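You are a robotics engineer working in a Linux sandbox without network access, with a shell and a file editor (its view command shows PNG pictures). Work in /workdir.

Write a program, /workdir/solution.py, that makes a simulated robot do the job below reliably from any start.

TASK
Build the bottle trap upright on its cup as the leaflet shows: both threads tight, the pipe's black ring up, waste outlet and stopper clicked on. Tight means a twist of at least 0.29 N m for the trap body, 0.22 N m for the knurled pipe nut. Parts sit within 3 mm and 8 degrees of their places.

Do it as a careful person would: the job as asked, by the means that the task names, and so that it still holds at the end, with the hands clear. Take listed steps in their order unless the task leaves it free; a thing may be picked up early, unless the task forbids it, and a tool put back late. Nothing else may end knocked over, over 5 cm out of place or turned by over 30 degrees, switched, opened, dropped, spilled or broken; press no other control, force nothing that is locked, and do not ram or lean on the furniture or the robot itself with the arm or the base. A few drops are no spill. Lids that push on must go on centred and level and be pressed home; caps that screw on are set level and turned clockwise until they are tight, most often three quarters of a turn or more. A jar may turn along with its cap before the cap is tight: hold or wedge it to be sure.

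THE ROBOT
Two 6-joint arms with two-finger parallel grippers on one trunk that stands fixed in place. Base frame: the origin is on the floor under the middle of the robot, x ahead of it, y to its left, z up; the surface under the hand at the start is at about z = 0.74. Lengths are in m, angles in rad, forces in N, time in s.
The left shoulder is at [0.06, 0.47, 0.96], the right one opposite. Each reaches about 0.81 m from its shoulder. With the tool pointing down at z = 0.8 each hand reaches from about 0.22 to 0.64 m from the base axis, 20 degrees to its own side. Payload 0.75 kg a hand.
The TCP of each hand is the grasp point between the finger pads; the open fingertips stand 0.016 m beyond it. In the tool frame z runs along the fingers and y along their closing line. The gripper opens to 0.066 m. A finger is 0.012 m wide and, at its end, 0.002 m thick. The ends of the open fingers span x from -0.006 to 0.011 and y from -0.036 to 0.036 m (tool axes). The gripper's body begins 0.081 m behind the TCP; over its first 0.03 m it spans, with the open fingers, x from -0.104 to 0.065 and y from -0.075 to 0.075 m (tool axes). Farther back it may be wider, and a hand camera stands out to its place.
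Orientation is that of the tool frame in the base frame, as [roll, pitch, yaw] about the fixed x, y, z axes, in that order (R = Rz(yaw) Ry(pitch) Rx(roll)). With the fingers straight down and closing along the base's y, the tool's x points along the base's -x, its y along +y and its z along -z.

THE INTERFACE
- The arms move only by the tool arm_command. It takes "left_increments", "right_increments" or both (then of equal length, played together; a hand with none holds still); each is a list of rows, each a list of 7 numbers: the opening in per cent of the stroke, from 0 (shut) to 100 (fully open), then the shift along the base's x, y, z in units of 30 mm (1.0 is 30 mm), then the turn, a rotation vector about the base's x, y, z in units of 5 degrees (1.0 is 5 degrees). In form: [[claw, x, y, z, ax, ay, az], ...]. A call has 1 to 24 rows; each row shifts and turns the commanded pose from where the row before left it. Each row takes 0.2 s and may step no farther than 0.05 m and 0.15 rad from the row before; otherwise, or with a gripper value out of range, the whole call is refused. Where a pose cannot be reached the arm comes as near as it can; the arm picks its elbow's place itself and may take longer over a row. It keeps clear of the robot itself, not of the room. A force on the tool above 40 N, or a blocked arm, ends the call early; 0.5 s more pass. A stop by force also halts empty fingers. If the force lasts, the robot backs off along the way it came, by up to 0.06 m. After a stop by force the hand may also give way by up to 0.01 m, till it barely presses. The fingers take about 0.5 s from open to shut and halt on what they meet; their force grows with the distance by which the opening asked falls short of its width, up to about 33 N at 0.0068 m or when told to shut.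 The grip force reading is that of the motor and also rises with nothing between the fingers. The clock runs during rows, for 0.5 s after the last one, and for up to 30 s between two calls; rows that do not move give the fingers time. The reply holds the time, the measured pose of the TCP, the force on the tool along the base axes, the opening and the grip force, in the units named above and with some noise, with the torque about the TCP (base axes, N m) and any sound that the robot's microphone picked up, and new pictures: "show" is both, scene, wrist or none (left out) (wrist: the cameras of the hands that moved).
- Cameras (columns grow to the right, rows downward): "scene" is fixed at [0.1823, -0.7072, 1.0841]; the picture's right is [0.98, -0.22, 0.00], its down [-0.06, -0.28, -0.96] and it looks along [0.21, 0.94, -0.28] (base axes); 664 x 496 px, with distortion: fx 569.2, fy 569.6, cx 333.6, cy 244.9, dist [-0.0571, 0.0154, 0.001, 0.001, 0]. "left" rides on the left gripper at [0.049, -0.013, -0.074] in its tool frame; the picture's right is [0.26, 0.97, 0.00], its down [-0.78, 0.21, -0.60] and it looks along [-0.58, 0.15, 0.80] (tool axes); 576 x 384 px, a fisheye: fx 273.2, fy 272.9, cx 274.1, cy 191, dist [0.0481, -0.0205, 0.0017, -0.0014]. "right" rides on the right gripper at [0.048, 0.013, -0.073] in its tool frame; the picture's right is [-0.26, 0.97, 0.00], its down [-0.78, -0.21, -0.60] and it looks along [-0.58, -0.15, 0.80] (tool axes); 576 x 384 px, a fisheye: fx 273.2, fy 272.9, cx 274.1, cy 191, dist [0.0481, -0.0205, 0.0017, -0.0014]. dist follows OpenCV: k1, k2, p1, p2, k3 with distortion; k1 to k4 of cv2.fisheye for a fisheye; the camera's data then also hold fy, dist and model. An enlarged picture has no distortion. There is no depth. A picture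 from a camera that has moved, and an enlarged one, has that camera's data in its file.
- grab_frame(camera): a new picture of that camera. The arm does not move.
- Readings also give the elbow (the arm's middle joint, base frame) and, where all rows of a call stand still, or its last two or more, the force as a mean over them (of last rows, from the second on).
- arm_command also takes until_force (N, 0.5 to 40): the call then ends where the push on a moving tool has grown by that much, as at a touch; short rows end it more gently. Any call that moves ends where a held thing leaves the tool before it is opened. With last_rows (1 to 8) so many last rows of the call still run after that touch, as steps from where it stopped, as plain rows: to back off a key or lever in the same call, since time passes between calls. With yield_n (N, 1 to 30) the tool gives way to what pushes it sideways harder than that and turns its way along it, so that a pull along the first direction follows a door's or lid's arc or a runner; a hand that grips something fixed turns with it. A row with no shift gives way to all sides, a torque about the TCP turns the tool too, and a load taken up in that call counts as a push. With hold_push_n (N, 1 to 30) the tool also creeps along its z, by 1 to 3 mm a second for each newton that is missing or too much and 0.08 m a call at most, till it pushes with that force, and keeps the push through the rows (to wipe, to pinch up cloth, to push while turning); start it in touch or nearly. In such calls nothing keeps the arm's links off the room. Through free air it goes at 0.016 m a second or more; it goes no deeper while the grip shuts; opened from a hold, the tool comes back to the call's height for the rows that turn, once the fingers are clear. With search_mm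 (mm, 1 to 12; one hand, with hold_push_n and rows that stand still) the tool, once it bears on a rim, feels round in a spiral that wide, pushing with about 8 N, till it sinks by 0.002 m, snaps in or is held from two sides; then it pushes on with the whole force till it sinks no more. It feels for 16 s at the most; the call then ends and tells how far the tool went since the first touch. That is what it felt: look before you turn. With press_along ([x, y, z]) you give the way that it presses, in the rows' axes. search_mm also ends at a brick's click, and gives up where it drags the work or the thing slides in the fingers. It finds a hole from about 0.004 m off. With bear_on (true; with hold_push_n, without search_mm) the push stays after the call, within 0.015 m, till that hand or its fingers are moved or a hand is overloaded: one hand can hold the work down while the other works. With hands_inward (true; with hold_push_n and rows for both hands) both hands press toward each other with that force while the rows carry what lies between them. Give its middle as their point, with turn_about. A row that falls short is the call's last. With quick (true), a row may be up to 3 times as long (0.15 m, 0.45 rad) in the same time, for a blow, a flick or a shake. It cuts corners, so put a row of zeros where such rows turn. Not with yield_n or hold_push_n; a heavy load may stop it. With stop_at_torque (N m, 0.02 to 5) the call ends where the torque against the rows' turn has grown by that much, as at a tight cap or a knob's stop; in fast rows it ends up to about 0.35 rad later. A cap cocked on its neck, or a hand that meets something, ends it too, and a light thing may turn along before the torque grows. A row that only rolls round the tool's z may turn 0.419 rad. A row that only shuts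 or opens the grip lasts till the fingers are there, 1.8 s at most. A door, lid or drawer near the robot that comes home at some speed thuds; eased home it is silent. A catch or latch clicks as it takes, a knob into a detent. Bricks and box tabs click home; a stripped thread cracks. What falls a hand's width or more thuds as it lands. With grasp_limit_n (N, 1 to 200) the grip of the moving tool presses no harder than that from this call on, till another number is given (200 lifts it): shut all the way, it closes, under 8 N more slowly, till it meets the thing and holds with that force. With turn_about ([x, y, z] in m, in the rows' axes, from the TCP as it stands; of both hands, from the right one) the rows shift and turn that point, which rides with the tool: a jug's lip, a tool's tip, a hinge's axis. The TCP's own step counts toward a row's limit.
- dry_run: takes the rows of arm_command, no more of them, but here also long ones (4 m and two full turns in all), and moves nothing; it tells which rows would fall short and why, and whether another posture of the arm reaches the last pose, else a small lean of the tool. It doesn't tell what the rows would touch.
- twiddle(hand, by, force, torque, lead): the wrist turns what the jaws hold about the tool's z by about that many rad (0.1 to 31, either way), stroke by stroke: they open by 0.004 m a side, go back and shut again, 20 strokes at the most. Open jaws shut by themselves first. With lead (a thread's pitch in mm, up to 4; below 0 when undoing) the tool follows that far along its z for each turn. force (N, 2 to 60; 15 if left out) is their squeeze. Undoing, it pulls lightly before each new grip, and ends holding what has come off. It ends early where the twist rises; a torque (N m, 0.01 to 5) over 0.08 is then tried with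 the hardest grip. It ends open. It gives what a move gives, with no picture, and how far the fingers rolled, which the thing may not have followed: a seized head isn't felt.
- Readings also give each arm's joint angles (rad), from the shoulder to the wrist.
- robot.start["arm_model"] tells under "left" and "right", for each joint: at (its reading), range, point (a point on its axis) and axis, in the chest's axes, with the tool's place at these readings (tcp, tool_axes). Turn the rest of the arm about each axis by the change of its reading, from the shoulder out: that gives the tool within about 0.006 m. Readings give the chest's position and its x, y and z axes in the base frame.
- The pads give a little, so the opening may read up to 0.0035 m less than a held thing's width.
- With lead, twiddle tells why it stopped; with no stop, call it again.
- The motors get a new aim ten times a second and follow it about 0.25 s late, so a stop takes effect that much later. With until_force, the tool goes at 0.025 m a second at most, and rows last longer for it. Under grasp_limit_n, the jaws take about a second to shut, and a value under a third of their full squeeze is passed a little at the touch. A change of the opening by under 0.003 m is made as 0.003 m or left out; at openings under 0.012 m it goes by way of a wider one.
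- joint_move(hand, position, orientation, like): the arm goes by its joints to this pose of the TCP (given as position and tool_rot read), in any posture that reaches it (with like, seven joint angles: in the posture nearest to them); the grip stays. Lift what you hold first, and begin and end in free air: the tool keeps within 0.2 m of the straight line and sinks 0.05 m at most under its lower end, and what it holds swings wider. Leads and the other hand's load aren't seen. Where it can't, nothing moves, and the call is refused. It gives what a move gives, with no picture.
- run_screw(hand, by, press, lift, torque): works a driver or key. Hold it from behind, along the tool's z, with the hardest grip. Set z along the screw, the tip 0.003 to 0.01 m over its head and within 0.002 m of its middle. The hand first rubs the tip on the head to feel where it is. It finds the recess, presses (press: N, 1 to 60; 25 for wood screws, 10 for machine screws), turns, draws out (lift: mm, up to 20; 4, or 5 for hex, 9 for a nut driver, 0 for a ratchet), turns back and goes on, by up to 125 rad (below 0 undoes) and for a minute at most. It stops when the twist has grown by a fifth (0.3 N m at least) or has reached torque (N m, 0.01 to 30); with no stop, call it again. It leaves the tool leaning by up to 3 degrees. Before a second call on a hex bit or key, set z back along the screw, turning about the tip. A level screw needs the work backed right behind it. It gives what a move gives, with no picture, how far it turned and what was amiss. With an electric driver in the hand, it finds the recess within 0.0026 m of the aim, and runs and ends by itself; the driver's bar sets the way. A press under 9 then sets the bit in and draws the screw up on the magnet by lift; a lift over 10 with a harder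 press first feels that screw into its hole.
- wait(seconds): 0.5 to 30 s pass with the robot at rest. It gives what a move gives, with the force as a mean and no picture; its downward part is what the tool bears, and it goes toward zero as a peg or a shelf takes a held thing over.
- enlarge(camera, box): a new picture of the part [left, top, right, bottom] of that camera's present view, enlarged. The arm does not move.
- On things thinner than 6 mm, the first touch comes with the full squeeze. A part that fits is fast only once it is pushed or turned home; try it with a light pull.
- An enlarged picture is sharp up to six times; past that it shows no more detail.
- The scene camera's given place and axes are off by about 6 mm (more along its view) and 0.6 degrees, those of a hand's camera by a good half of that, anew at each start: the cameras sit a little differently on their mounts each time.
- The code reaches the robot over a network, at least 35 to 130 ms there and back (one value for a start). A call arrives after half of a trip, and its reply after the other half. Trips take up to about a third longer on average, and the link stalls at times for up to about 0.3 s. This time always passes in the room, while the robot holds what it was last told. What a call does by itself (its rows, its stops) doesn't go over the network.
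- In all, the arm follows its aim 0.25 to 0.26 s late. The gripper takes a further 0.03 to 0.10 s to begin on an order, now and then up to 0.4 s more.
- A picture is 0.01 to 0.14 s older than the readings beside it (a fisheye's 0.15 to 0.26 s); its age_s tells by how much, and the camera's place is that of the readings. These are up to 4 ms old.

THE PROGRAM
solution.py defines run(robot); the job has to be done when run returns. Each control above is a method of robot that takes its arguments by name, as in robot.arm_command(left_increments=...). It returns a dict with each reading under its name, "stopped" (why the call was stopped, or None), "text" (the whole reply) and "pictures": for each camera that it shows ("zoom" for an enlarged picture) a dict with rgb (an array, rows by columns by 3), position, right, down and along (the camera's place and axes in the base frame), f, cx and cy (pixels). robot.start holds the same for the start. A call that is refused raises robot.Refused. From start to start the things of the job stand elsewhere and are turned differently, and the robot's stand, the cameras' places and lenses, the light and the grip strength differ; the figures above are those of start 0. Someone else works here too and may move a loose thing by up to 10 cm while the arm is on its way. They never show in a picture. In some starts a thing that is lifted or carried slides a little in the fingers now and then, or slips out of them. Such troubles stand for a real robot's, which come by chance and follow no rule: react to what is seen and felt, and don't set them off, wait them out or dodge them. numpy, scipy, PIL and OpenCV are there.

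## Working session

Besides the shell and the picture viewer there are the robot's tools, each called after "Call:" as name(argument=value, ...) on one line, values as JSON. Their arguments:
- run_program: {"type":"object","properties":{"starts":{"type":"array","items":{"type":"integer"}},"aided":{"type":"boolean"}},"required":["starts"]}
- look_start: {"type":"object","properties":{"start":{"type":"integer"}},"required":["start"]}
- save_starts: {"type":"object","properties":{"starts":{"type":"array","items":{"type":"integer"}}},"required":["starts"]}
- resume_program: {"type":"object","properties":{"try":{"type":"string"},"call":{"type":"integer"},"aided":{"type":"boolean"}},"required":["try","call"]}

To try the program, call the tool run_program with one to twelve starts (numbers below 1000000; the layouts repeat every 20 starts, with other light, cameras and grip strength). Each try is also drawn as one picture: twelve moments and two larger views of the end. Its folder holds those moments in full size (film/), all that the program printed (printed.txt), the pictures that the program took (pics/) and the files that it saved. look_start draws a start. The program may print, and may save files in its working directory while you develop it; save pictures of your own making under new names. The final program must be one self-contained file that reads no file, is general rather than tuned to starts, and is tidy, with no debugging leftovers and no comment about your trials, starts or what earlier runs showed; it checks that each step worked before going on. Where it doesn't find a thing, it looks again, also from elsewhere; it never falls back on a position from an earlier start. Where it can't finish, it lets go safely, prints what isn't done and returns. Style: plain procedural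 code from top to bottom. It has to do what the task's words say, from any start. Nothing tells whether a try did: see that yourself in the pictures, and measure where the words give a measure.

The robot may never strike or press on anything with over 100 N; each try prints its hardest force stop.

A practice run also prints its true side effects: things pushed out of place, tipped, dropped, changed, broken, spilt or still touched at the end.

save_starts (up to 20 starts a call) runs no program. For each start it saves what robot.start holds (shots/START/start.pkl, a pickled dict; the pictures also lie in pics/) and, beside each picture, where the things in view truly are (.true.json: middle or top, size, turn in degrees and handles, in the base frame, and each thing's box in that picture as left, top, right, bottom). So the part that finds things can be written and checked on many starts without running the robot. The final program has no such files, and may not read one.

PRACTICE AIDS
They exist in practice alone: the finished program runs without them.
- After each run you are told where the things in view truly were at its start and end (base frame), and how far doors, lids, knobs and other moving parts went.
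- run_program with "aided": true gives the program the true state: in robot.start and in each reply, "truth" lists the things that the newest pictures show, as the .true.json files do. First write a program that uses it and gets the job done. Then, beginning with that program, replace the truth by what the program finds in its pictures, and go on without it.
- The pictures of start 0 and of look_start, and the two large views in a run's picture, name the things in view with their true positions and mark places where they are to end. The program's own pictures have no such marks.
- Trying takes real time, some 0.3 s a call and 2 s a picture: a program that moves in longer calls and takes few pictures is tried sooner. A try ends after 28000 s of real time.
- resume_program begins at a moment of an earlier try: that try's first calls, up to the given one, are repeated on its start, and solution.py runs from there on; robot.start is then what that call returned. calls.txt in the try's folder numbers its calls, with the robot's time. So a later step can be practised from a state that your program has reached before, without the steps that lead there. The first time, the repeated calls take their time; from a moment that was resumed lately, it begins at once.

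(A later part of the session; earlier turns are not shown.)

```bash
cd /workdir; cat dev/p4_mot.py
```

```text
def call(name, **arguments):
    reply = getattr(state["robot"], name)(**arguments)
    if "left_position" in reply:
        state["reading"] = reply
    if "snap" in str(reply.get("heard")):
        state["snapped"] = True
    return reply


def reading(hand, name):
    return state["reading"][hand + "_" + name]


def set_up_arm(hand):
    start = state["robot"].start
    model, chest, picture = start["arm_model"][hand], np.array(start["chest position"]), start["pictures"][hand]
    axes = np.delete(model["axis"], 2, 0)
    tool = Rotation.from_euler("xyz", start[hand + "_tool_rot"]).as_matrix()
    arms[hand] = {
        "home": np.delete(model["at"], 2), "range": np.delete(model["range"], 2, 0),
        "points": np.delete(model["point"], 2, 0) + chest, "axes": axes / np.linalg.norm(axes, axis=1)[:, None],
        "tcp": model["tcp"] + chest, "tool": nearest_rotation(np.transpose(model["tool_axes"])),
        "spin": np.sign(axes[5] @ model["tool_axes"][2]), "offset": np.zeros(6), "shift": np.zeros(3),
        "lag": np.r_[SAG, FRICTION], "doubt": np.diag([3e-3] * 6 + [1e-3] * 6) ** 2, "opening": WIDE, "held": None, "rows": 0,
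        "lens": {"size": picture["rgb"].shape[1::-1], **{key: picture[key] for key in ("model", "dist", "f", "fy", "cx", "cy")}},
        "eye": tool.T @ (np.array(picture["position"]) - start[hand + "_position"]),
        "eye_axes": nearest_rotation(tool.T @ np.transpose([picture["right"], picture["down"], picture["along"]])),
    }


def forward(hand, q):
    """Tool position, tool axes and Jacobian as the robot reckons them at these joint angles."""
    arm = arms[hand]
    rotation, shift, axes, points = np.eye(3), np.zeros(3), [], []
    for point, axis, step in zip(arm["points"], arm["axes"], turn(arm["axes"] * (q - arm["home"])[:, None])):
        axes.append(rotation @ axis)
        points.append(rotation @ point + shift)
        shift = shift + rotation @ (point - step @ point)
        rotation = rotation @ step
    tcp = rotation @ arm["tcp"] + shift
    return tcp, rotation @ arm["tool"], np.vstack([np.cross(axes, tcp - np.array(points)).T, np.transpose(axes)])


def joints(hand):
    """The joint readings, sharpened by the reading of the tool's pose."""
    q = np.delete(reading(hand, "joint angles"), 2)
    tcp, tool, jacobian = forward(hand, q)
    error = np.r_[reading(hand, "position") - tcp, turn_between(tool, Rotation.from_euler("xyz", reading(hand, "tool_rot")).as_matrix())]
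    weighted = jacobian.T * [16, 16, 16, 1, 1, 1]
    return q + np.linalg.solve(weighted @ jacobian + np.eye(6), weighted @ error)


def pose(hand, q=None, point=TCP):
    """Where a point of the tool truly is, the tool's true axes, and the Jacobian of that point."""
    tcp, tool, jacobian = forward(hand, (joints(hand) if q is None else q) + arms[hand]["offset"])
    jacobian[:3] += np.cross(jacobian[3:].T, tool @ point).T
    return tcp + arms[hand]["shift"] + tool @ point, tool, jacobian


def solve(hand, q, point, axis, goal, goal_axis=UP):
    """Joint angles that bring a point and an axis of the tool to their goals, the wrist's roll kept."""
    q = np.array(q, float)
    for _ in range(30):
        at, tool, jacobian = pose(hand, q, point)
        a = np.vstack([jacobian[:3, :5], 0.3 * np.cross(jacobian[3:, :5].T, tool @ axis).T])
        step = np.linalg.solve(a.T @ a + 1e-4 * np.eye(5), a.T @ np.r_[goal - at, 0.3 * (goal_axis - tool @ axis)])
        q[:5] += step * min(1, 0.4 / (np.abs(step).max() + 1e-12))
        q[2] = max(q[2], 0.2)
        if np.abs(step).max() < 3e-5:
            break
    return q


def lag_terms(hand, q, way):
    lever = np.ones(6)
    lever[1] = -forward(hand, q)[2][2, 1] / 0.45
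    return np.hstack([np.diag(lever), np.diag(-way * lever)])


def command_for(hand, q, way=np.zeros(6)):
    """The command under which the joints, moving this way, come to rest at q."""
    return q - lag_terms(hand, q, way) @ arms[hand]["lag"]


def anchor(hand):
    """Make the commanded pose known, which drifts over many rows, by a joint move to where the arm is."""
    q = command_for(hand, joints(hand))
    tcp, tool, _ = forward(hand, q)
    try:
        call("joint_move", hand=hand, position=tcp.tolist(), orientation=Rotation.from_matrix(tool).as_euler("xyz").tolist(), like=np.insert(q, 2, 0).tolist())
        arms[hand].update(command=q, rows=0)
    except state["robot"].Refused:
        arms[hand].update(command=q, rows=math.inf)


def play(hand, commands):
    """Send commanded joint angles as rows of tool increments."""
    arm = arms[hand]
    claw = float(np.clip(arm["opening"] / WIDE * 100, 0, 100))
    rows, reached = [], []
    last = arm["command"]
    before = forward(hand, last)
    for command in commands:
        goal = forward(hand, command)
        count = int(max(np.linalg.norm(goal[0] - before[0]) / 0.04, np.linalg.norm(turn_between(before[1], goal[1])) / 0.14)) + 1
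        for k in range(1, count + 1):
            reached.append(last + (command - last) * k / count)
            after = forward(hand, reached[-1])
            rows.append([claw, *((after[0] - before[0]) / 0.03).tolist(), *(np.degrees(turn_between(before[1], after[1])) / 5).tolist()])
            before = after
        last = command
    arm["rows"] += len(rows)
    for first in range(0, len(rows), 24):
        reply = call("arm_command", **{hand + "_increments": rows[first:first + 24]}, show="none")
        arm["command"] = reached[min(first + 24, len(rows)) - 1]
        if reply["stopped"]:
            arm["command"] = joints(hand)
            raise RuntimeError(f"the {hand} arm was stopped: {reply['stopped']}")
        if "out of reach" in reply["text"]:
            anchor(hand)
            raise RuntimeError(f"the {hand} arm cannot reach its goal")


def follow(hand, path, learn=True):
    """Lead the joints along a path, commanding each ahead by its sag and friction, and learn these from where they land."""
    arm, begin, commands = arms[hand], joints(hand), []
    mark, way = begin, np.zeros(6)
    for q, ahead in zip(path, path[1:] + path[-1:]):
        moving = np.abs(ahead - mark) > 0.001
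        mark, way = np.where(moving, q, mark), np.where(moving, np.sign(ahead - mark), way)
        commands.append(command_for(hand, q, way))
    play(hand, commands + commands[-1:])
    now = joints(hand)
    moved = (way != 0) & (np.abs(now - begin) > 0.001)
    if learn and moved.any():
        jacobian = forward(hand, now)[2] / SCATTER[:, None]
        scatter = np.linalg.inv(jacobian.T @ jacobian + np.eye(6) / 0.03 ** 2)
        travel = np.abs(now - begin)[:5].max()
        arm["doubt"][:6, :6] += scatter * (0.05 + 4 * travel) + np.eye(6) * (0.006 * travel) ** 2
        arm["doubt"][6:, 6:] += np.eye(6) * (0.002 * travel) ** 2
        terms = lag_terms(hand, now, way)[moved]
        gain = arm["doubt"] @ terms.T @ np.linalg.inv(terms @ arm["doubt"] @ terms.T + scatter[moved][:, moved] + np.eye(moved.sum()) * 0.0007 ** 2)
        arm["lag"] += gain @ np.clip(now - path[-1], -0.02, 0.02)[moved]
        arm["doubt"] -= gain @ terms @ arm["doubt"]


def upright(tilt):
    """The vertical in tool axes when the fingers point outward by this angle."""
    return np.array([-math.sin(tilt), 0, -math.cos(tilt)])


def plan(hand, q, point, axis, goal, roll=None, speed=0.03):
    """Joint angles along a straight way of a point of the tool, starting and ending gently."""
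    at, tool, _ = pose(hand, q, point)
    swing = Rotation.align_vectors([UP], [tool @ axis])[0].as_rotvec()
    first_roll = q[5]
    spin = 0 if roll is None else roll * arms[hand]["spin"] - arms[hand]["offset"][5] - q[5]
    count = int(1.5 * max(np.linalg.norm(goal - at) / speed, np.linalg.norm(swing) / 0.1, abs(spin) / 0.13)) + 2
    path = []
    for share in np.arange(1, count + 1) / count:
        share = share * share * (3 - 2 * share)
        q = solve(hand, np.r_[q[:5], first_roll + share * spin], point, axis, at + share * (goal - at), turn(share * swing) @ tool @ axis)
        path.append(q)
    if np.linalg.norm(pose(hand, q, point)[0] - goal) > 0.02:
        raise RuntimeError(f"the {hand} arm cannot reach its goal")
    return path


def move(hand, point, axis, goal, roll=None, speed=0.03, learn=True):
    """Bring a point of the tool straight to its goal, with an axis of the tool upright."""
    follow(hand, plan(hand, joints(hand), point, axis, goal, roll, speed), learn)


def settle(hand, point, axis, goal, within=0.0012, within_height=0.0015, tries=3):
    """Correct the place of a point of the tool until it is near enough."""
    misses = []
    while True:
        error = goal - pose(hand, None, point)[0]
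        misses.append(np.linalg.norm(error))
        if len(misses) > 2 and min(misses[-2:]) > 0.004:
            raise RuntimeError(f"the {hand} hand is blocked")
        if (math.hypot(*error[:2]) < within and abs(error[2]) < within_height) or (len(misses) > tries and misses[-1] < 0.003) or len(misses) > tries + 2:
            return
        move(hand, point, axis, goal, speed=0.008)


def retreat(hand, distance):
    at, tool, _ = pose(hand)
    move(hand, TCP, tool.T @ UP, at - tool[:, 2] * distance, speed=0.02)


def withdraw(hand):
    """Draw a hand back along its fingers, or up where it cannot go that way."""
    try:
        retreat(hand, 0.05)
    except RuntimeError:
        at, tool, _ = pose(hand)
        move(hand, TCP, tool.T @ UP, at + UP * 0.05, speed=0.02)


def set_grip(hand, opening):
    arms[hand]["opening"] = opening
    play(hand, [command_for(hand, joints(hand))] * 5)


def pushing(hand, q, force):
    """The command under which the tool, resting on something at q, presses straight down with this force."""
    at, tool, jacobian = pose(hand, q)
    down = solve(hand, q, TCP, tool.T @ UP, at - UP * 0.01) - q
    return command_for(hand, q, np.where(np.abs(down) > 0.003, np.sign(down), 0)) - force * jacobian[2] / STIFFNESS


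def rolled(hand, command, angle):
    return command + np.r_[np.zeros(5), arms[hand]["spin"] * angle]


def other(hand):
    return HANDS[1 - HANDS.index(hand)]


def reach(hand, at):
    return np.linalg.norm(at[..., :2] - arms[hand]["points"][0, :2], axis=-1)


def outward(hand, at):
    return unit(np.r_[(at - arms[hand]["points"][0])[:2], 0])


def pitched(out, tilt):
    """The axes of a tool whose fingers point down and, by this angle, along a level direction."""
    return np.transpose([-out * math.cos(tilt) - UP * math.sin(tilt), np.cross(UP, out), out * math.sin(tilt) - UP * math.cos(tilt)])


def leaning(hand, at, tilt):
    return pitched(outward(hand, at), tilt)


def bare_hand(gap):
    """Points spread over a hand whose fingers are this far apart, in tool axes."""
    fingers = np.vstack([FINGER, (FINGER[:-4] + FINGER[4:]) / 2]) + [0, gap / 2, 0]
    return np.vstack([HAND_BODY, fingers, fingers * [1, -1, 1]])


def hand_points(hand):
    """Points spread over a hand and what it holds, in tool axes."""
    points, held = [bare_hand(reading(hand, "finger_gap"))], arms[hand]["held"]
    for name, base, axis in solids(held) if held else ():
        e1, e2 = across(axis, UP)
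        radius, height = EXTENTS[name]
        points.append([base + z * axis + radius * (math.cos(angle) * e1 + math.sin(angle) * e2) for z in np.linspace(0, height, 4) for angle in np.arange(8) * math.pi / 4])
    return np.vstack(points)


def clearance(points, obstacles):
    """How far these points keep from the robot's trunk and from some things."""
    gaps = [np.linalg.norm(np.maximum(points[:, ::2] - TRUNK_EDGE, 0), axis=1).min()]
    for name, base, axis in (solid for thing in obstacles for solid in solids(thing)):
        radius, height = EXTENTS[name]
        along = (points - base) @ axis
        sideways = np.linalg.norm(points - base - along[:, None] * axis, axis=1)
        gaps.append(np.hypot(np.maximum(sideways - radius, 0), np.maximum(np.abs(along - height / 2) - height / 2, 0)).min())
    return min(gaps)


def path_clearance(hand, path):
    """For each pose of a path, how far a hand keeps from the trunk, the table and the things, and how far from the other hand."""
    at, tool, _ = pose(other(hand))
    theirs, own = at + hand_points(other(hand)) @ tool.T, hand_points(hand)
    gaps = []
    for q in path:
        at, tool, _ = pose(hand, q)
        points = at + own @ tool.T
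        gaps.append((min(clearance(points, things.values()), points[:, 2].min() - TABLE + 0.005), cdist(points, theirs).min()))
    return np.array(gaps)


def clearest(hand, ways):
    """Follow the first of some paths that is clear, or else the clearest; an idle hand that is in the way makes room."""
    tried = []
    for path in ways:
        gaps = path_clearance(hand, path).min(1)
        tried.append((gaps.min(), path[1:]))
        if gaps.min() > min(0.02, 0.8 * gaps[0], 0.8 * gaps[-1]):
            break
    if not tried:
        raise RuntimeError(f"the {hand} arm cannot reach its goal")
    path = max(tried, key=lambda way: way[0])[1]
    if path_clearance(hand, path)[:, 1].min() < 0.015 and reading(other(hand), "grasp_force") < 5 and not is_parked(other(hand)):
        retreat(other(hand), 0.08)
        follow(other(hand), plan(other(hand), joints(other(hand)), TCP, upright(0.2), PARKING[other(hand)], 0.0))
    follow(hand, path)


def straight_ways(hand, point, axis, goal, roll):
    """The straight path to a goal, then ever higher ones, as far as they leave the forearm unrolled."""
    q = joints(hand)
    at, tool, _ = pose(hand, q, point)
    for rise in (None, 0.0, 0.015, 0.03, 0.06, 0.1, 0.15):
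        path = [q]
        try:
            if rise is not None:
                top = max(at[2], goal[2]) + rise
                path += plan(hand, q, point, tool.T @ UP, np.r_[at[:2], top])
                path += plan(hand, path[-1], point, axis, np.r_[goal[:2], top], roll)
            path += plan(hand, path[-1], point, axis, goal, roll)
        except RuntimeError:
            return
        if np.abs(path)[:, 3].max() < 0.4:
            yield path


def posture(hand, point, goal, tool, near=None):
    """Joint angles, near given ones or with the plainest wrist, that put a point of the tool at a goal with these tool axes; None if there are none."""
    arm, found = arms[hand], []
    for q in [np.r_[joints(hand)[0], 0.3, 1.5, 0, pitch, 0] for pitch in (1.0, -0.5)] if near is None else [near]:
        q = solve(hand, q, TCP, UP, goal - tool @ point, tool[:, 2])
        q[5] += arm["spin"] * turn_between(pose(hand, q)[1], tool) @ tool[:, 2]
        q[5] = (q[5] + math.pi) % (2 * math.pi) - math.pi if near is None else q[5]
        at, axes, _ = pose(hand, q, point)
        margin = np.minimum(q - arm["range"][:, 0], arm["range"][:, 1] - q).min()
        if np.linalg.norm(at - goal) < 0.002 and np.linalg.norm(turn_between(axes, tool)) < 0.02 and margin > (0.2 if near is None else 0.04):
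            found.append(q)
    return min(found, key=lambda q: abs(q[3]), default=None)


def sweep(stops, step):
    """A path of joint angles through some stops, resting gently at each."""
    path = stops[:1]
    for first, last in zip(stops, stops[1:]):
        shares = np.linspace(0, 1, int(1.5 * (np.abs(last - first) * [1, 1, 1, 0.5, 0.5, 0.4]).max() / step) + 3)[1:]
        path += [first + share * share * (3 - 2 * share) * (last - first) for share in shares]
    return path


def raised(hand, q, height):
    """A posture with its tool lifted to this height, if it is lower and can be."""
    at, tool, _ = pose(hand, q)
    return posture(hand, TCP, np.r_[at[:2], height], tool, q) if at[2] < height else None


def joint_ways(hand, goal):
    """The direct path of the joints to a posture, then ever higher ones."""
    q = joints(hand)
    for top in (0, 0.1, 0.15, 0.2, 0.26, 0.32):
        stops = [q, raised(hand, q, TABLE + top), raised(hand, goal, TABLE + top), goal]
        yield sweep([stop for stop in stops if stop is not None], 0.05)


def swing(hand, goal):
    """Take a hand to any posture by its joints, over whatever stands in the way."""
    clearest(hand, joint_ways(hand, goal))


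def travel(hand, point, axis, goal, roll=0.0):
    """Like move, but over whatever stands in the straight way."""
    arm = arms[hand]
    if arm["rows"] > 80 and not arm["held"]:
        anchor(hand)
    end = solve(hand, np.r_[joints(hand)[0], 0.3, 1.5, 0, 0.8, roll * arm["spin"] - arm["offset"][5]], point, axis, goal)
    plain = abs(end[3]) < 0.4 and np.linalg.norm(pose(hand, end, point)[0] - goal) < 0.02
    clearest(hand, itertools.chain(straight_ways(hand, point, axis, goal, roll), joint_ways(hand, end) if plain else ()))


def glide(hand, point, goal, tool, learn=True):
    """Bring a point of the tool slowly to a goal nearby, with these tool axes."""
    q = posture(hand, point, goal, tool, joints(hand))
    if q is None:
        raise RuntimeError(f"the {hand} arm cannot reach its goal")
    follow(hand, sweep([joints(hand), q], 0.02)[1:], learn)


def is_parked(hand):
    return np.linalg.norm(pose(hand)[0] - PARKING[hand]) < 0.02


def park(hand):
    arms[hand]["opening"] = WIDE
    if not is_parked(hand):
        travel(hand, TCP, upright(0.2), PARKING[hand])
```

```bash
cd /workdir; cat dev/p5_see.py
```

```text
def placed(thing, origin, axes):
    """A thing given in a frame, in the frame in which that one has this origin and these axes."""
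    spout = thing.get("spout")
    return {**thing, "base": origin + axes @ thing["base"], "axis": axes @ thing["axis"], "spout": None if spout is None else axes @ spout}


def in_tool(hand, thing):
    at, tool, _ = pose(hand)
    return placed(thing, -tool.T @ at, tool.T)


def in_room(hand, thing):
    return placed(thing, *pose(hand)[:2])


def standing(name, base):
    return {"parts": {name: 0.0}, "base": base, "axis": UP}


def hand_view(hand, picture, q=None):
    """A hand's picture with the true place of its camera and of the fingers that may hide something in it."""
    fingers = []
    for owner in (other(hand), hand):
        at, tool, _ = pose(owner, q if owner == hand else None)
        fingers += [(at + side * tool[:, 1] * reading(owner, "finger_gap") / 2, tool * [1, side, 1]) for side in (-1, 1)]
    return make_view(picture, at + tool @ arms[hand]["eye"], tool @ arms[hand]["eye_axes"], fingers)


def look_at(hand, centre, radius):
    """An enlarged view of a ball in the room from a hand's camera."""
    at, tool, _ = pose(hand)
    lens = {**arms[hand]["lens"], "at": at + tool @ arms[hand]["eye"], "axes": tool @ arms[hand]["eye_axes"]}
    half = int(np.clip(lens["f"] * math.atan(radius / np.linalg.norm(centre - lens["at"])), 40, 150))
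    u, v = np.clip(project(lens, centre), half, np.array(lens["size"]) - half).astype(int).tolist()
    return hand_view(hand, call("enlarge", camera=hand, box=[u - half, v - half, u + half, v + half])["pictures"]["zoom"])


def look(hand, thing, margin):
    return look_at(hand, middle_of(thing), math.hypot(height_of(thing) / 2, 0.028) + margin)


def calibrate_mount(hand):
    picture = call("enlarge", camera=hand, box=[140, 60, 420, 340])["pictures"]["zoom"]
    eye, match = find_mount(picture, arms[hand]["eye"], arms[hand]["eye_axes"], reading(hand, "finger_gap"))
    if match > 0.7:
        arms[hand]["eye"] = eye
    return match > 0.7


def calibrate_joints():
    """Fit the offsets of the joint readings so that all sightings of standing parts agree, upright and at their heights."""
    marks = sorted({sighting["mark"] for sighting in sightings})
    spread = np.array(([0.03, 0.015, 0.015, 0.05, 0.04, 0.05] + [0.004, 0.004, 0.002]) * 2)
    places = np.zeros((len(marks), 2))
    for round_ in range(4):
        rows = [np.eye(18, 18 + 2 * len(marks)) / spread[:, None]]
        errors = [-np.concatenate([arms[hand][key] for hand in HANDS for key in ("offset", "shift")]) / spread]
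        for sighting in sightings:
            at, tool, jacobian = pose(sighting["hand"], sighting["q"], sighting["point"])
            axis, first, mark = tool @ sighting["axis"], 9 * HANDS.index(sighting["hand"]), marks.index(sighting["mark"])
            row = np.zeros((5, 18 + 2 * len(marks)))
            row[:3, first:first + 9] = np.hstack([jacobian[:3], np.eye(3)])
            row[3:, first:first + 6] = np.cross(jacobian[3:].T, axis).T[:2]
            row[:2, 18 + 2 * mark:20 + 2 * mark] = -np.eye(2)
            error = (np.r_[places[mark], sighting["height"], 0, 0] - np.r_[at, axis[:2]]) / sighting["spread"]
            weight = 1 / np.sqrt(1 + (error / 2.5) ** 2) if round_ else np.ones(5)
            rows.append(row * (weight / sighting["spread"])[:, None])
            errors.append(error * weight)
        step = np.linalg.lstsq(np.vstack(rows), np.concatenate(errors), rcond=None)[0]
        places += step[18:].reshape(-1, 2)
        for hand, part in zip(HANDS, (step[:9], step[9:18])):
            arms[hand]["offset"] += part[:6]
            arms[hand]["shift"] += part[6:]


def note(hand, name, found, same):
    """Keep the place of a thing, and learn the arms' offsets from it if it stands; same tells that it has not moved since it was last noted."""
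    local, height = in_tool(hand, found), height_of(found)
    point = local["base"] + height * local["axis"]
    distance = np.linalg.norm(point - arms[hand]["eye"])
    mark = things[name]["seen"]["mark"] if same and "seen" in things[name] else len(sightings)
    sighting = {
        "hand": hand, "q": joints(hand), "local": local, "point": point, "axis": local["axis"], "mark": mark, "height": FLOORS[name] + height,
        "spread": np.array([0.0003 + 0.005 * distance] * 2 + [(0.0006 if name == "cup" else 0.0015) + 0.008 * distance] + [0.005 if height > 0.03 else 0.01] * 2),
    }
    things[name] = {"parts": found["parts"], "seen": sighting}
    if name not in fallen and abs(found["base"][2] - FLOORS[name]) < 0.035:
        sightings.append(sighting)
        calibrate_joints()
    for key, thing in things.items():
        if "seen" in thing:
            now = placed(thing["seen"]["local"], *pose(thing["seen"]["hand"], thing["seen"]["q"])[:2])
            axis = now["axis"] if key in fallen and now["axis"][2] < 0.995 else UP
            thing.update(base=middle_of(now) - axis * height_of(now) / 2, axis=axis, spout=now["spout"])


def is_credible(found):
    """Whether a fit is good enough to be the thing itself."""
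    name = name_of(found)
    if len(found["parts"]) > 1:
        return found["match"] > 0.48
    if name in fallen:
        return found["match"] > 0.5 and found["all round"] > 0.54
    return found["match"] > (0.55 if name == "body" else 0.65)


def recognise(hand, name, guess, span, depth, poses=()):
    """A thing as a hand's camera sees it near a guess, or lying there in the best of some poses; None if it is not there."""
    view, lean = look(hand, guess, span), 0.015 if len(guess["parts"]) > 1 and is_upright(guess) else 0.05
    neighbours = [thing for key, thing in things.items() if key != name and np.linalg.norm(thing["base"] - guess["base"]) < 0.12]
    if poses:
        fits = [fit(view, guess, neighbours, 0.005, depth, 0.08) for guess in candidates(view, poses, middle_of(guess), 0.0)[:6]]
        fits = [found for found in fits if -0.012 < lowest(found) - TABLE < 0.022]
    else:
        fits = [fit(view, guess, neighbours, span, depth, lean)]
    good = [found for found in fits if is_credible(found) and colour_fits(view, found, neighbours)]
    return max(good, key=lambda found: (found["all round"] - 0.45) * found["count"], default=None)


def see(hand, name, span=0.012, still=0.01):
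    """Look at a thing where it was last seen; gives how far off it is, or None if it is not there."""
    guess = things[name]
    found = recognise(hand, name, guess, span, min(span, 0.02))
    if found is None:
        return None
    off = np.linalg.norm(found["base"] - guess["base"])
    note(hand, name, found, off < still)
    return off


def overlook(hand, spot):
    """Take a hand to where its camera has a wide view round a spot on the table, and take a picture."""
    spot = np.r_[spot[:2], TABLE]
    back = max(np.clip(reach(hand, spot) - 0.25, -0.05, 0.17), reach(hand, spot) - 0.58)
    travel(hand, TCP, upright(math.atan((back + 0.065) / 0.34) - 0.27), spot - outward(hand, spot) * back + UP * 0.28)
    return call("grab_frame", camera=hand)["pictures"][hand]


def search(hand, picture, name, parts, spot):
    """Find a thing in a wide picture that a hand has just taken, and make sure of it by an enlarged one."""
    view, poses = hand_view(hand, picture), rest_poses(parts) if name in fallen else ()
    taken, tries = [middle_of(thing) - view["at"] for key, thing in things.items() if key != name], 4 if poses else 3
    for guess in candidates(view, poses or [{"parts": parts, "base": UP * FLOORS[name], "axis": UP}], spot, 0.2 if poses else 0.28):
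        ray = middle_of(guess) - view["at"]
        if tries and all(np.linalg.norm(np.cross(unit(ray), known)) > 0.028 for known in taken):
            found = recognise(hand, name, guess, 0.02, 0.012 if poses else 0.024, poses)
            if found is not None:
                note(hand, name, found, False)
                return True
            taken.append(ray)
            tries -= 1
    return False


def find_again(hand, thing):
    """Search for a thing that is not where it was, first round its last place; if it is not seen standing there, it may have fallen over."""
    name = name_of(thing)
    things.pop(name, None)
    missing[name] = thing
    eyes = [eye for eye in (hand, other(hand)) if not arms[eye]["held"]]
    spots = thing["base"][:2] + np.array([[0, 0], [-0.06, 0.08], [-0.06, -0.08], [0.08, 0]])
    near = [(eye, spot) for spot in spots for eye in [eye for eye in eyes if reach(eye, spot) < 0.75][:1]]
    far = [(eye, np.array(spot)) for eye in eyes for spot in SURVEY[eye]]
    for places in ([] if name in fallen else near, near + far):
        for eye, spot in places:
            if search(eye, overlook(eye, spot), name, thing["parts"], spot):
                del missing[name]
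                return
        fallen.add(name)
    raise LookupError(f"the {name} is not to be found")


def survey():
    """Find all parts and both trays, and tie the two arms together by the cup; each new attempt looks from other places."""
    things.clear()
    sightings.clear()
    aside, shots = 0.04 * min(attempts["survey"], 1) * heading(2.4 * attempts["survey"]), {}
    attempts["survey"] += 1
    for hand in HANDS:
        names, shots[hand] = [name for name in GRIPS if GRIPS[name]["hand"] == hand], []
        for count, spot in enumerate(SURVEY[hand] + aside[:2]):
            if count >= 2 and all(name in things for name in names):
                break
            picture = overlook(hand, spot)
            shots[hand].append((picture, joints(hand)))
            for name in names:
                if name not in things and (name != "cup" or "body" in things):
                    search(hand, picture, name, {name: 0.0}, spot)
                elif name in things and name != "cup" and count == 1 and in_sight(hand_view(hand, picture), things[name]["base"] + 0.03 * np.eye(3), []).all():
                    see(hand, name, 0.02, 0.03)
        unseen = [name for name in names if name not in things]
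        if unseen:
            raise RuntimeError(f"the {unseen[0]} is not to be found")
    for hand in HANDS:
        overlook(hand, things["cup"]["base"])
    for hand in HANDS:
        if see(hand, "cup", 0.03, 0.05) is None:
            raise RuntimeError("the cup is not seen by both hands")
    state["homes"] = {name: np.r_[thing["base"][:2], FLOORS[name]] for name, thing in things.items()}
    state["trays"] = [
        find_tray([hand_view(hand, *shot) for shot in shots[hand]], np.mean([things[name]["base"] for name in GRIPS if GRIPS[name]["hand"] == hand and name != "cup"], 0))
        for hand in HANDS
    ]
    return True
```

```bash
cd /workdir; sed -n 1,380p dev/p6_job.py
```

```text
def set_up(robot):
    for store in (state, things, missing, fallen, attempts):
        store.clear()
    state.update(robot=robot, reading=robot.start)
    for hand in HANDS:
        set_up_arm(hand)
    for hand in HANDS:
        anchor(hand)
        calibrate_mount(hand)


def holder_points(site):
    return site + UP * HOLD_HEIGHT + (bare_hand(WIDE) - HOLD_POINT) @ leaning("right", site, HOLD_TILT).T


def in_holders_way(site, room):
    """The loose parts that leave less than this room to the hand that holds the cup at a site."""
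    points = holder_points(site)
    return {name for name, thing in things.items() if name != "cup" and clearance(points, [thing]) < min(room, clearance(points, []))}


def table_grid(xs, ys):
    """Places on the table, and how far each lies outside the left and the right tray."""
    places = np.stack(np.meshgrid(xs, ys, TABLE), -1).reshape(-1, 3)
    beyond = np.array([np.abs((places - middle) @ axes.T) - TRAY_HALF for middle, axes in state["trays"]])
    return places, np.linalg.norm(np.maximum(beyond, 0), axis=2) + np.minimum(beyond.max(2), 0)


def choose_site(gone):
    """The place on the bare table that both arms reach best, with room for the hand that holds the cup once these parts are gone."""
    here = things["cup"]["base"]
    sites, outside = table_grid(here[0] + 0.004 * np.arange(-75, 50), here[1] + 0.004 * np.arange(-90, 75))
    way = np.linalg.norm((sites - here)[:, :2], axis=1)
    front = max(0.32, 0.03 + min(middle[0] - np.abs(axes[:, 0]) @ TRAY_HALF for middle, axes in state["trays"]))
    free = (outside.min(0) > 0.04) & (sites[:, 0] > front - 0.005 * (way < 0.001)) & (reach("right", sites) < 0.735) & (reach("left", sites) < 0.56)
    for name, thing in things.items():
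        free &= (name == "cup") | (np.linalg.norm(sites - thing["base"], axis=1) > 0.08)
    if not free.any():
        raise LookupError("there is no free place that both hands reach")
    cost = np.maximum(reach("right", sites) - 0.13, reach("left", sites)) + 0.1 * way - 0.012 * (way < 0.001)
    return min(zip(sites[free], cost[free]), key=lambda pair: pair[1] + 0.06 * len(in_holders_way(pair[0], 0.012) - set(gone)))[0]


def free_spots(name, hand):
    """Places where a hand can set a part down out of the way and in reach of the part's own hand, the best first:
    where it stood at first, between the trays, and on or beside the right one."""
    spots, outside = table_grid(np.arange(0.3, 0.52, 0.015), np.arange(-0.3, 0.4, 0.015))
    (left, _), (right, _) = state["trays"]
    spots[outside[1] < 0, 2] = TRAY_FLOOR
    between = (right[1] < spots[:, 1]) & (spots[:, 1] < left[1])
    free = (outside[1] < -0.04) | ((outside.min(0) > 0.04) & (between | (outside[1] < 0.07)))
    others, hands = [thing for key, thing in things.items() if key != name], {hand, GRIPS[name]["hand"]}
    holder = holder_points(things["cup"]["base"]) if "cup" in things and name != "cup" else np.ones((1, 3))

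    def merit(spot):
        rooms = [clearance(holder, [standing(name, spot)]), *(np.linalg.norm(spot - thing["base"]) - 0.06 for thing in others)]
        rooms += [clearance(spot + UP * 0.02 + (HAND_BODY @ leaning(owner, spot, 0.8).T), others) for owner in hands]
        beyond = max(reach(owner, spot) - REACH[owner] + 0.065 for owner in hands)
        return min(*rooms, 0.03) - max(beyond, 0) - 0.02 * abs(reach(hand, spot) - 0.42) + spot[2] - TABLE

    return sorted([state["homes"][name], *spots[free]], key=merit, reverse=True)


def watch(hand, height):
    """Take an open hand to its post beside the trap, from where it sees this height from the side."""
    foot = things["cup"]["base"]
    post = foot + UP * max(height + 0.025, 0.11) - outward(hand, foot) * (0.13 if hand == "left" else 0.18)
    points = bare_hand(WIDE) @ leaning(hand, post, 0.55).T
    while clearance(post + points, things.values()) < 0.02 and post[2] < TABLE + 0.26:
        post = post + UP * 0.02
    arms[hand]["opening"] = WIDE
    if np.linalg.norm(pose(hand)[0] - post) > 0.03 or reading(hand, "finger_gap") < WIDE - 0.005:
        travel(hand, TCP, upright(0.55), post)


def find_trap(hand, height):
    """See the trap from a hand's post, and search for it if it is not where it was."""
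    watch(hand, height)
    if see(hand, "cup", 0.015, 0.004) is None:
        find_again(hand, things["cup"])
        if not is_upright(things["cup"]):
            raise LookupError("the trap has been knocked over")
        watch(hand, height)
        see(hand, "cup")


def gauge(part, trap, feet, span, trust):
    """Where a part's foot lies from the trap's foot, and the part as the first hand sees it; feet holds where each hand that is to look last saw the trap's foot."""
    eyes = list(feet)
    offset = part["base"] - feet[eyes[0]]
    level = np.clip(height_of(trap), offset[2], offset[2] + height_of(part))
    weight, depth = np.diag([trust, trust, 0.002]), max(0.004, 0.66 * span)
    total, views, first = weight @ offset, 0, None
    for hand in eyes:
        view, lower = look_at(hand, feet[hand] + UP * level, 0.05), {**trap, "base": feet[hand]}
        upper = fit(view, {**part, "base": feet[hand] + offset}, [lower], span, depth, 0.04)
        lower = fit(view, lower, [upper], span, depth, 0.012)
        if upper["match"] < 0.47 or ("pipe" not in part["parts"] and not colour_fits(view, upper, [lower])):
            continue
        if hand == eyes[0]:
            first = upper
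        if lower["match"] > 0.45 and lower["count"] > (200 if len(eyes) > 1 else 100):
            feet[hand] = lower["base"] + (upper["base"] - lower["base"]) @ lower["axis"] * (lower["axis"] - UP)
            ray = unit(upper["base"] - view["at"])
            across_ray = (np.eye(3) - 0.95 * np.outer(ray, ray)) * min(1, upper["match"] / 0.7, lower["match"] / 0.7) ** 4
            weight, total, views = weight + across_ray, total + across_ray @ (upper["base"] - feet[hand]), views + 1
            offset = np.linalg.solve(weight, total)
    return (offset if views else None), first


def grip_of(name):
    """How a thing is held; the trap is taken by the body's neck once that is on."""
    parts = things[name]["parts"]
    if name == "cup" and "body" in parts:
        return {**GRIPS["body"], "height": parts["body"] + GRIPS["body"]["height"]}
    return GRIPS[name]


def tilt_merits(name, base):
    """How well, up to 1, each tilt of the right hand leaves it room on its way to a part that stands here and lets it reach over the trap."""
    grip, merits = GRIPS[name], {}
    at = base + UP * grip["height"]
    over = things["cup"]["base"] + UP * (height_of(things["cup"]) + 0.02 + grip["height"])
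    others = [thing for key, thing in things.items() if key != name]
    for tilt in np.radians([45, 50, 40, 35, 30, 25, 20]):
        tool = leaning("right", at, tilt)
        tcp = at - tool @ grip["point"]
        room = min(tcp[2] + (HAND_BODY @ tool[2]).min() - TRAY_RIM, approach_room(tcp, tool, others))
        elbow = solve("right", np.r_[joints("right")[:5], 0], np.array(grip["point"]), upright(tilt), over)[2]
        merits[tilt] = min(room / 0.012, (elbow - 0.2) / 0.55, 1)
    return merits


def best_tilt(name):
    """The tilt with which the right hand is to take a part; one that was tried before counts less."""
    merits = tilt_merits(name, things[name]["base"])
    tilt = max(merits, key=lambda tilt: merits[tilt] - 0.2 * attempts[name, tilt])
    attempts[name, tilt] += 1
    return tilt


def is_handy(name):
    """Whether a part stands upright where its own hand can take it well, or no worse than elsewhere."""
    hand, thing = GRIPS[name]["hand"], things[name]
    if not is_upright(thing) or reach(hand, thing["base"]) > REACH[hand]:
        return False
    merit = max(tilt_merits(name, thing["base"]).values()) if hand == "right" else 1
    return merit > 0.65 or merit + 0.2 > max(tilt_merits(name, free_spots(name, hand)[0]).values())


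def holds(hand, gap):
    return abs(reading(hand, "finger_gap") - gap) < min(0.004, 0.6 * gap)


def approach(name, grip, axis):
    """Bring the open fingers round a thing, looking at it on the way; tells whether it stayed in its place."""
    hand, point = grip["hand"], np.array(grip["point"])
    tilt = math.atan2(-axis[0], -axis[2])
    for back, span, stray in ((0.11, 0.03, 0.04), (0.04, 0.012, 0.012)):
        thing = things[name]
        goal = thing["base"] + thing["axis"] * grip["height"]
        arms[hand]["opening"] = WIDE if back > 0.1 or tilt else grip["open"]
        travel(hand, point, axis, goal - leaning(hand, goal, tilt)[:, 2] * back)
        off = see(hand, name, span)
        if off is None:
            find_again(hand, thing)
        if off is None or off > stray:
            return False
    goal = things[name]["base"] + things[name]["axis"] * grip["height"]
    move(hand, point, axis, goal, speed=0.01)
    settle(hand, point, axis, goal)
    return True


def hold(hand, name, grip):
    """Note that a hand has gripped a thing, and see how it sits in the fingers."""
    thing = things.pop(name)
    thing.pop("seen", None)
    arms[hand].update(held={**in_tool(hand, thing), "gripped": True}, grip=grip, origin=thing["base"])
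    check_hold(hand, 0.005)


def take(name):
    """Pick a thing up in the grip in which it is put on."""
    for _ in range(6):
        stand_up(name)
        grip = grip_of(name)
        hand, axis = grip["hand"], upright(best_tilt(name) if grip["hand"] == "right" else 0.0)
        if not approach(name, grip, axis):
            continue
        set_grip(hand, 0.0)
        if holds(hand, grip["gap"]):
            break
        set_grip(hand, grip["open"])
        retreat(hand, 0.05)
    else:
        raise LookupError(f"the {name} could not be gripped")
    hold(hand, name, grip)
    move(hand, arms[hand]["held"]["base"], axis, arms[hand]["origin"] + UP * 0.025, speed=0.015)
    check_hold(hand, 0.008)


def check_hold(hand, span):
    """Make sure that a thing is still in the fingers, and see where it is in them."""
    if not holds(hand, arms[hand]["grip"]["gap"]):
        raise RuntimeError(f"the {hand} hand has lost what it held")
    guess = in_room(hand, arms[hand]["held"])
    found = fit(look(hand, guess, span), guess, (), span, 0.004)
    if found["match"] > 0.5:
        arms[hand]["held"] = in_tool(hand, found)


def carry(hand, foot, speed=None, learn=True):
    """Bring the foot of what a hand holds to a place, upright."""
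    held = arms[hand]["held"]
    if speed is None:
        travel(hand, held["base"], held["axis"], foot)
    else:
        move(hand, held["base"], held["axis"], foot, speed=speed, learn=learn)


def release(hand):
    set_grip(hand, arms[hand]["grip"]["open"])
    thing, arms[hand]["held"] = in_room(hand, arms[hand]["held"]), None
    return {key: thing[key] for key in ("parts", "base", "axis")}


def put_down(hand, foot):
    """Stand what a hand holds on the table or a tray."""
    carry(hand, foot + UP * 0.025)
    check_hold(hand, 0.008)
    carry(hand, foot + UP * 0.005, 0.01)
    carry(hand, foot - UP * 0.0015, 0.004, False)
    thing = release(hand)
    things[name_of(thing)] = {"parts": thing["parts"], "base": np.r_[thing["base"][:2], foot[2]], "axis": UP}
    retreat(hand, 0.05)


def approach_room(at, tool, obstacles, gap=WIDE):
    """How far an open hand keeps from some things on its way along its fingers to a pose."""
    points = at + bare_hand(gap) @ tool.T
    return min(clearance(points - tool[:, 2] * back, obstacles) for back in np.linspace(0, 0.11, 8))


def hover(hand, at, tool):
    """The posture from which a hand can go along its fingers to a pose, and lift from there; None if there is none."""
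    q = posture(hand, TCP, at - tool[:, 2] * 0.08, tool)
    if q is None or any(posture(hand, TCP, at + UP * rise, tool, q) is None for rise in (-0.01, 0.025, 0.12)):
        return None
    return q


def setting_pitch(held):
    """The pitch of a hand at which a thing held this way is most nearly upright on the table while the hand stays off it."""
    def merit(pitch):
        tool = pitched(heading(0), pitch)
        floor = lowest(placed(held, TCP, tool))
        room = min((HAND_BODY @ tool[2]).min() - 0.016, (FINGER @ tool[2]).min() - 0.002) - floor
        return held["axis"] @ tool[2] + 100 * min(room, 0)

    return max(np.radians(np.arange(-70, 71)), key=merit)


def pinch_place(thing, height, tool):
    """Where the fingers go to pinch a thing at this height of its axis without touching the table."""
    place = thing["base"] + height * thing["axis"]
    return place + UP * max(lowest(thing) + 0.0025 - place[2] - ((FINGER - PINCH_POINT) @ tool[2]).min(), 0)


def best_pinch(name):
    """The hand, grip and tool axes with which a part, as it lies, can be reached and turned most nearly upright."""
    thing, ways = things[name], []
    others = [neighbour for key, neighbour in things.items() if key != name]
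    azimuths = math.atan2(thing["axis"][1], thing["axis"][0]) + np.radians(np.arange(0, 360, 30))
    for azimuth, pitch in itertools.product(azimuths, np.radians(np.arange(-50, 56, 5))):
        tool = pitched(heading(azimuth), pitch)
        side, part = ("foot", name) if tool[:, 2] @ thing["axis"] > 0 else ("top", list(thing["parts"])[-1])
        for rank, (way_in, height, width) in enumerate(PINCHES.get(part, ())):
            if way_in != side or abs(tool[:, 1] @ thing["axis"]) > 0.13:
                continue
            grip = {"height": thing["parts"][part] + height, "gap": width - 0.0015, "open": min(WIDE, 2 * EXTENTS[part][0] + 0.016)}
            at = pinch_place(thing, grip["height"], tool) - tool @ PINCH_POINT
            room = min(at[2] + (HAND_BODY @ tool[2]).min() - TRAY_RIM, approach_room(at, tool, others, grip["open"]))
            held = placed(thing, -tool.T @ at, tool.T)
            tilt = math.acos(min(held["axis"] @ upright(setting_pitch(held)), 1))
            for hand in (hand for hand in HANDS if room > 0.002 and not arms[hand]["held"]):
                key = name, hand, rank, pitch
                ease = heading(azimuth) @ outward(hand, at) + 3 * (hand == GRIPS[name]["hand"]) - abs(pitch) - rank // 2 - 3 * attempts[key]
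                ways.append((min(room, 0.015) * 15 - tilt + 0.04 * ease, hand, grip, tool, at, key))
    for _, hand, grip, tool, at, key in sorted(ways, key=lambda way: -way[0]):
        q = hover(hand, at, tool)
        if q is not None:
            attempts[key] += 1
            return hand, grip, tool, q
    raise LookupError(f"the {name} lies where no hand can take it")


def pinch(name):
    """Pick a part up however it lies; gives the hand that holds it, or None if that is to be tried anew."""
    hand, grip, tool, q = best_pinch(name)
    park(other(hand))
    arms[hand]["opening"] = WIDE
    swing(hand, q)
    for back, span in ((0.035, 0.025), (0.0, 0.012)):
        thing = things[name]
        off = see(hand, name, span)
        if off is None or off > span:
            find_again(hand, thing)
            return None
        tool = turn(np.cross(thing["axis"], things[name]["axis"])) @ tool
        goal = pinch_place(things[name], grip["height"], tool) - tool[:, 2] * back
        arms[hand]["opening"] = grip["open"]
        glide(hand, PINCH_POINT, goal, tool)
    for _ in range(2):
        if np.linalg.norm(pose(hand, None, PINCH_POINT)[0] - goal) > 0.0015:
            glide(hand, PINCH_POINT, goal, tool)
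    set_grip(hand, 0.0)
    if not holds(hand, grip["gap"]):
        raise RuntimeError(f"the {name} is not between the fingers")
    hold(hand, name, grip)
    glide(hand, PINCH_POINT, goal + UP * 0.03, tool)
    check_hold(hand, 0.008)
    return hand


def setting_pose(hand):
    """A free spot, the tool axes with which a hand can set what it has pinched on it, and a posture above it.
    A part that cannot be stood up in this grip is laid, if it can be, so that the hand can come at it from its top."""
    held = arms[hand]["held"]
    pitch, spots = setting_pitch(held), free_spots(name_of(held), hand)
    stands = held["axis"] @ upright(pitch) > 0.98
    for choice, room, count in ((spots[:60], 0.015, 1 if stands else 2), (spots, 0.006, 1)):
        for spot in choice:
            out = outward(hand, spot)
            tools = [pitched(turn(UP * angle) @ out, pitch) for angle in np.radians(np.arange(0, 360, 30))]
            for tool in sorted(tools, key=lambda tool: (0.2 * tool[:, 0] - tool[:, 2]) @ out if stands else abs(tool[:, 2] @ out)):
                tool = turn(np.cross(tool @ held["axis"], UP)) @ tool if stands else tool
                thing = placed(held, TCP, tool)
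                at = spot - middle_of(thing) * [1, 1, 0] - UP * lowest(thing)
                visits = [(at, tool), (spot + UP * 0.02, pitched(across(UP, thing["axis"])[0], -0.7))][:count]
                if all(approach_room(*visit, things.values(), arms[hand]["grip"]["open"]) > room for visit in visits) and all(hover(hand, *visit) is not None for visit in visits):
                    return spot, tool, posture(hand, TCP, at + UP * 0.025, tool, hover(hand, at, tool))
    raise LookupError(f"there is no room to set the {name_of(held)} down")


def set_down(hand):
    """Set a pinched part down as nearly upright as the grip allows."""
    spot, tool, q = setting_pose(hand)
    swing(hand, q)
    check_hold(hand, 0.008)
    thing = in_room(hand, arms[hand]["held"])
    tool = turn(np.cross(thing["axis"], UP)) @ pose(hand)[1] if is_upright(thing) else tool
    thing = placed(arms[hand]["held"], TCP, tool)
    at = spot - middle_of(thing) * [1, 1, 0] - UP * lowest(thing)
    glide(hand, TCP, at + UP * 0.005, tool)
    glide(hand, TCP, at - UP * 0.001, tool, False)
    thing = things[name_of(thing)] = release(hand)
    glide(hand, TCP, at - tool[:, 2] * 0.06 + UP * 0.01, tool)
    fallen.add(name_of(thing))
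    find_again(hand, thing)


def stand_up(name):
    """Get a part to stand upright where its own hand can take it."""
    for _ in range(6):
        if name not in PINCHES or is_handy(name):
            return
        hand = pinch(name)
        if hand:
            set_down(hand)
    raise LookupError(f"the {name} could not be stood up")


def recover():
    """After a mishap, get the hands clear and find again what is lost; a part lost over the trap is first looked for there."""
    for hand, arm in arms.items():
        if arm["held"] and holds(hand, arm["grip"]["gap"]):
            if "point" in arm["grip"]:
```

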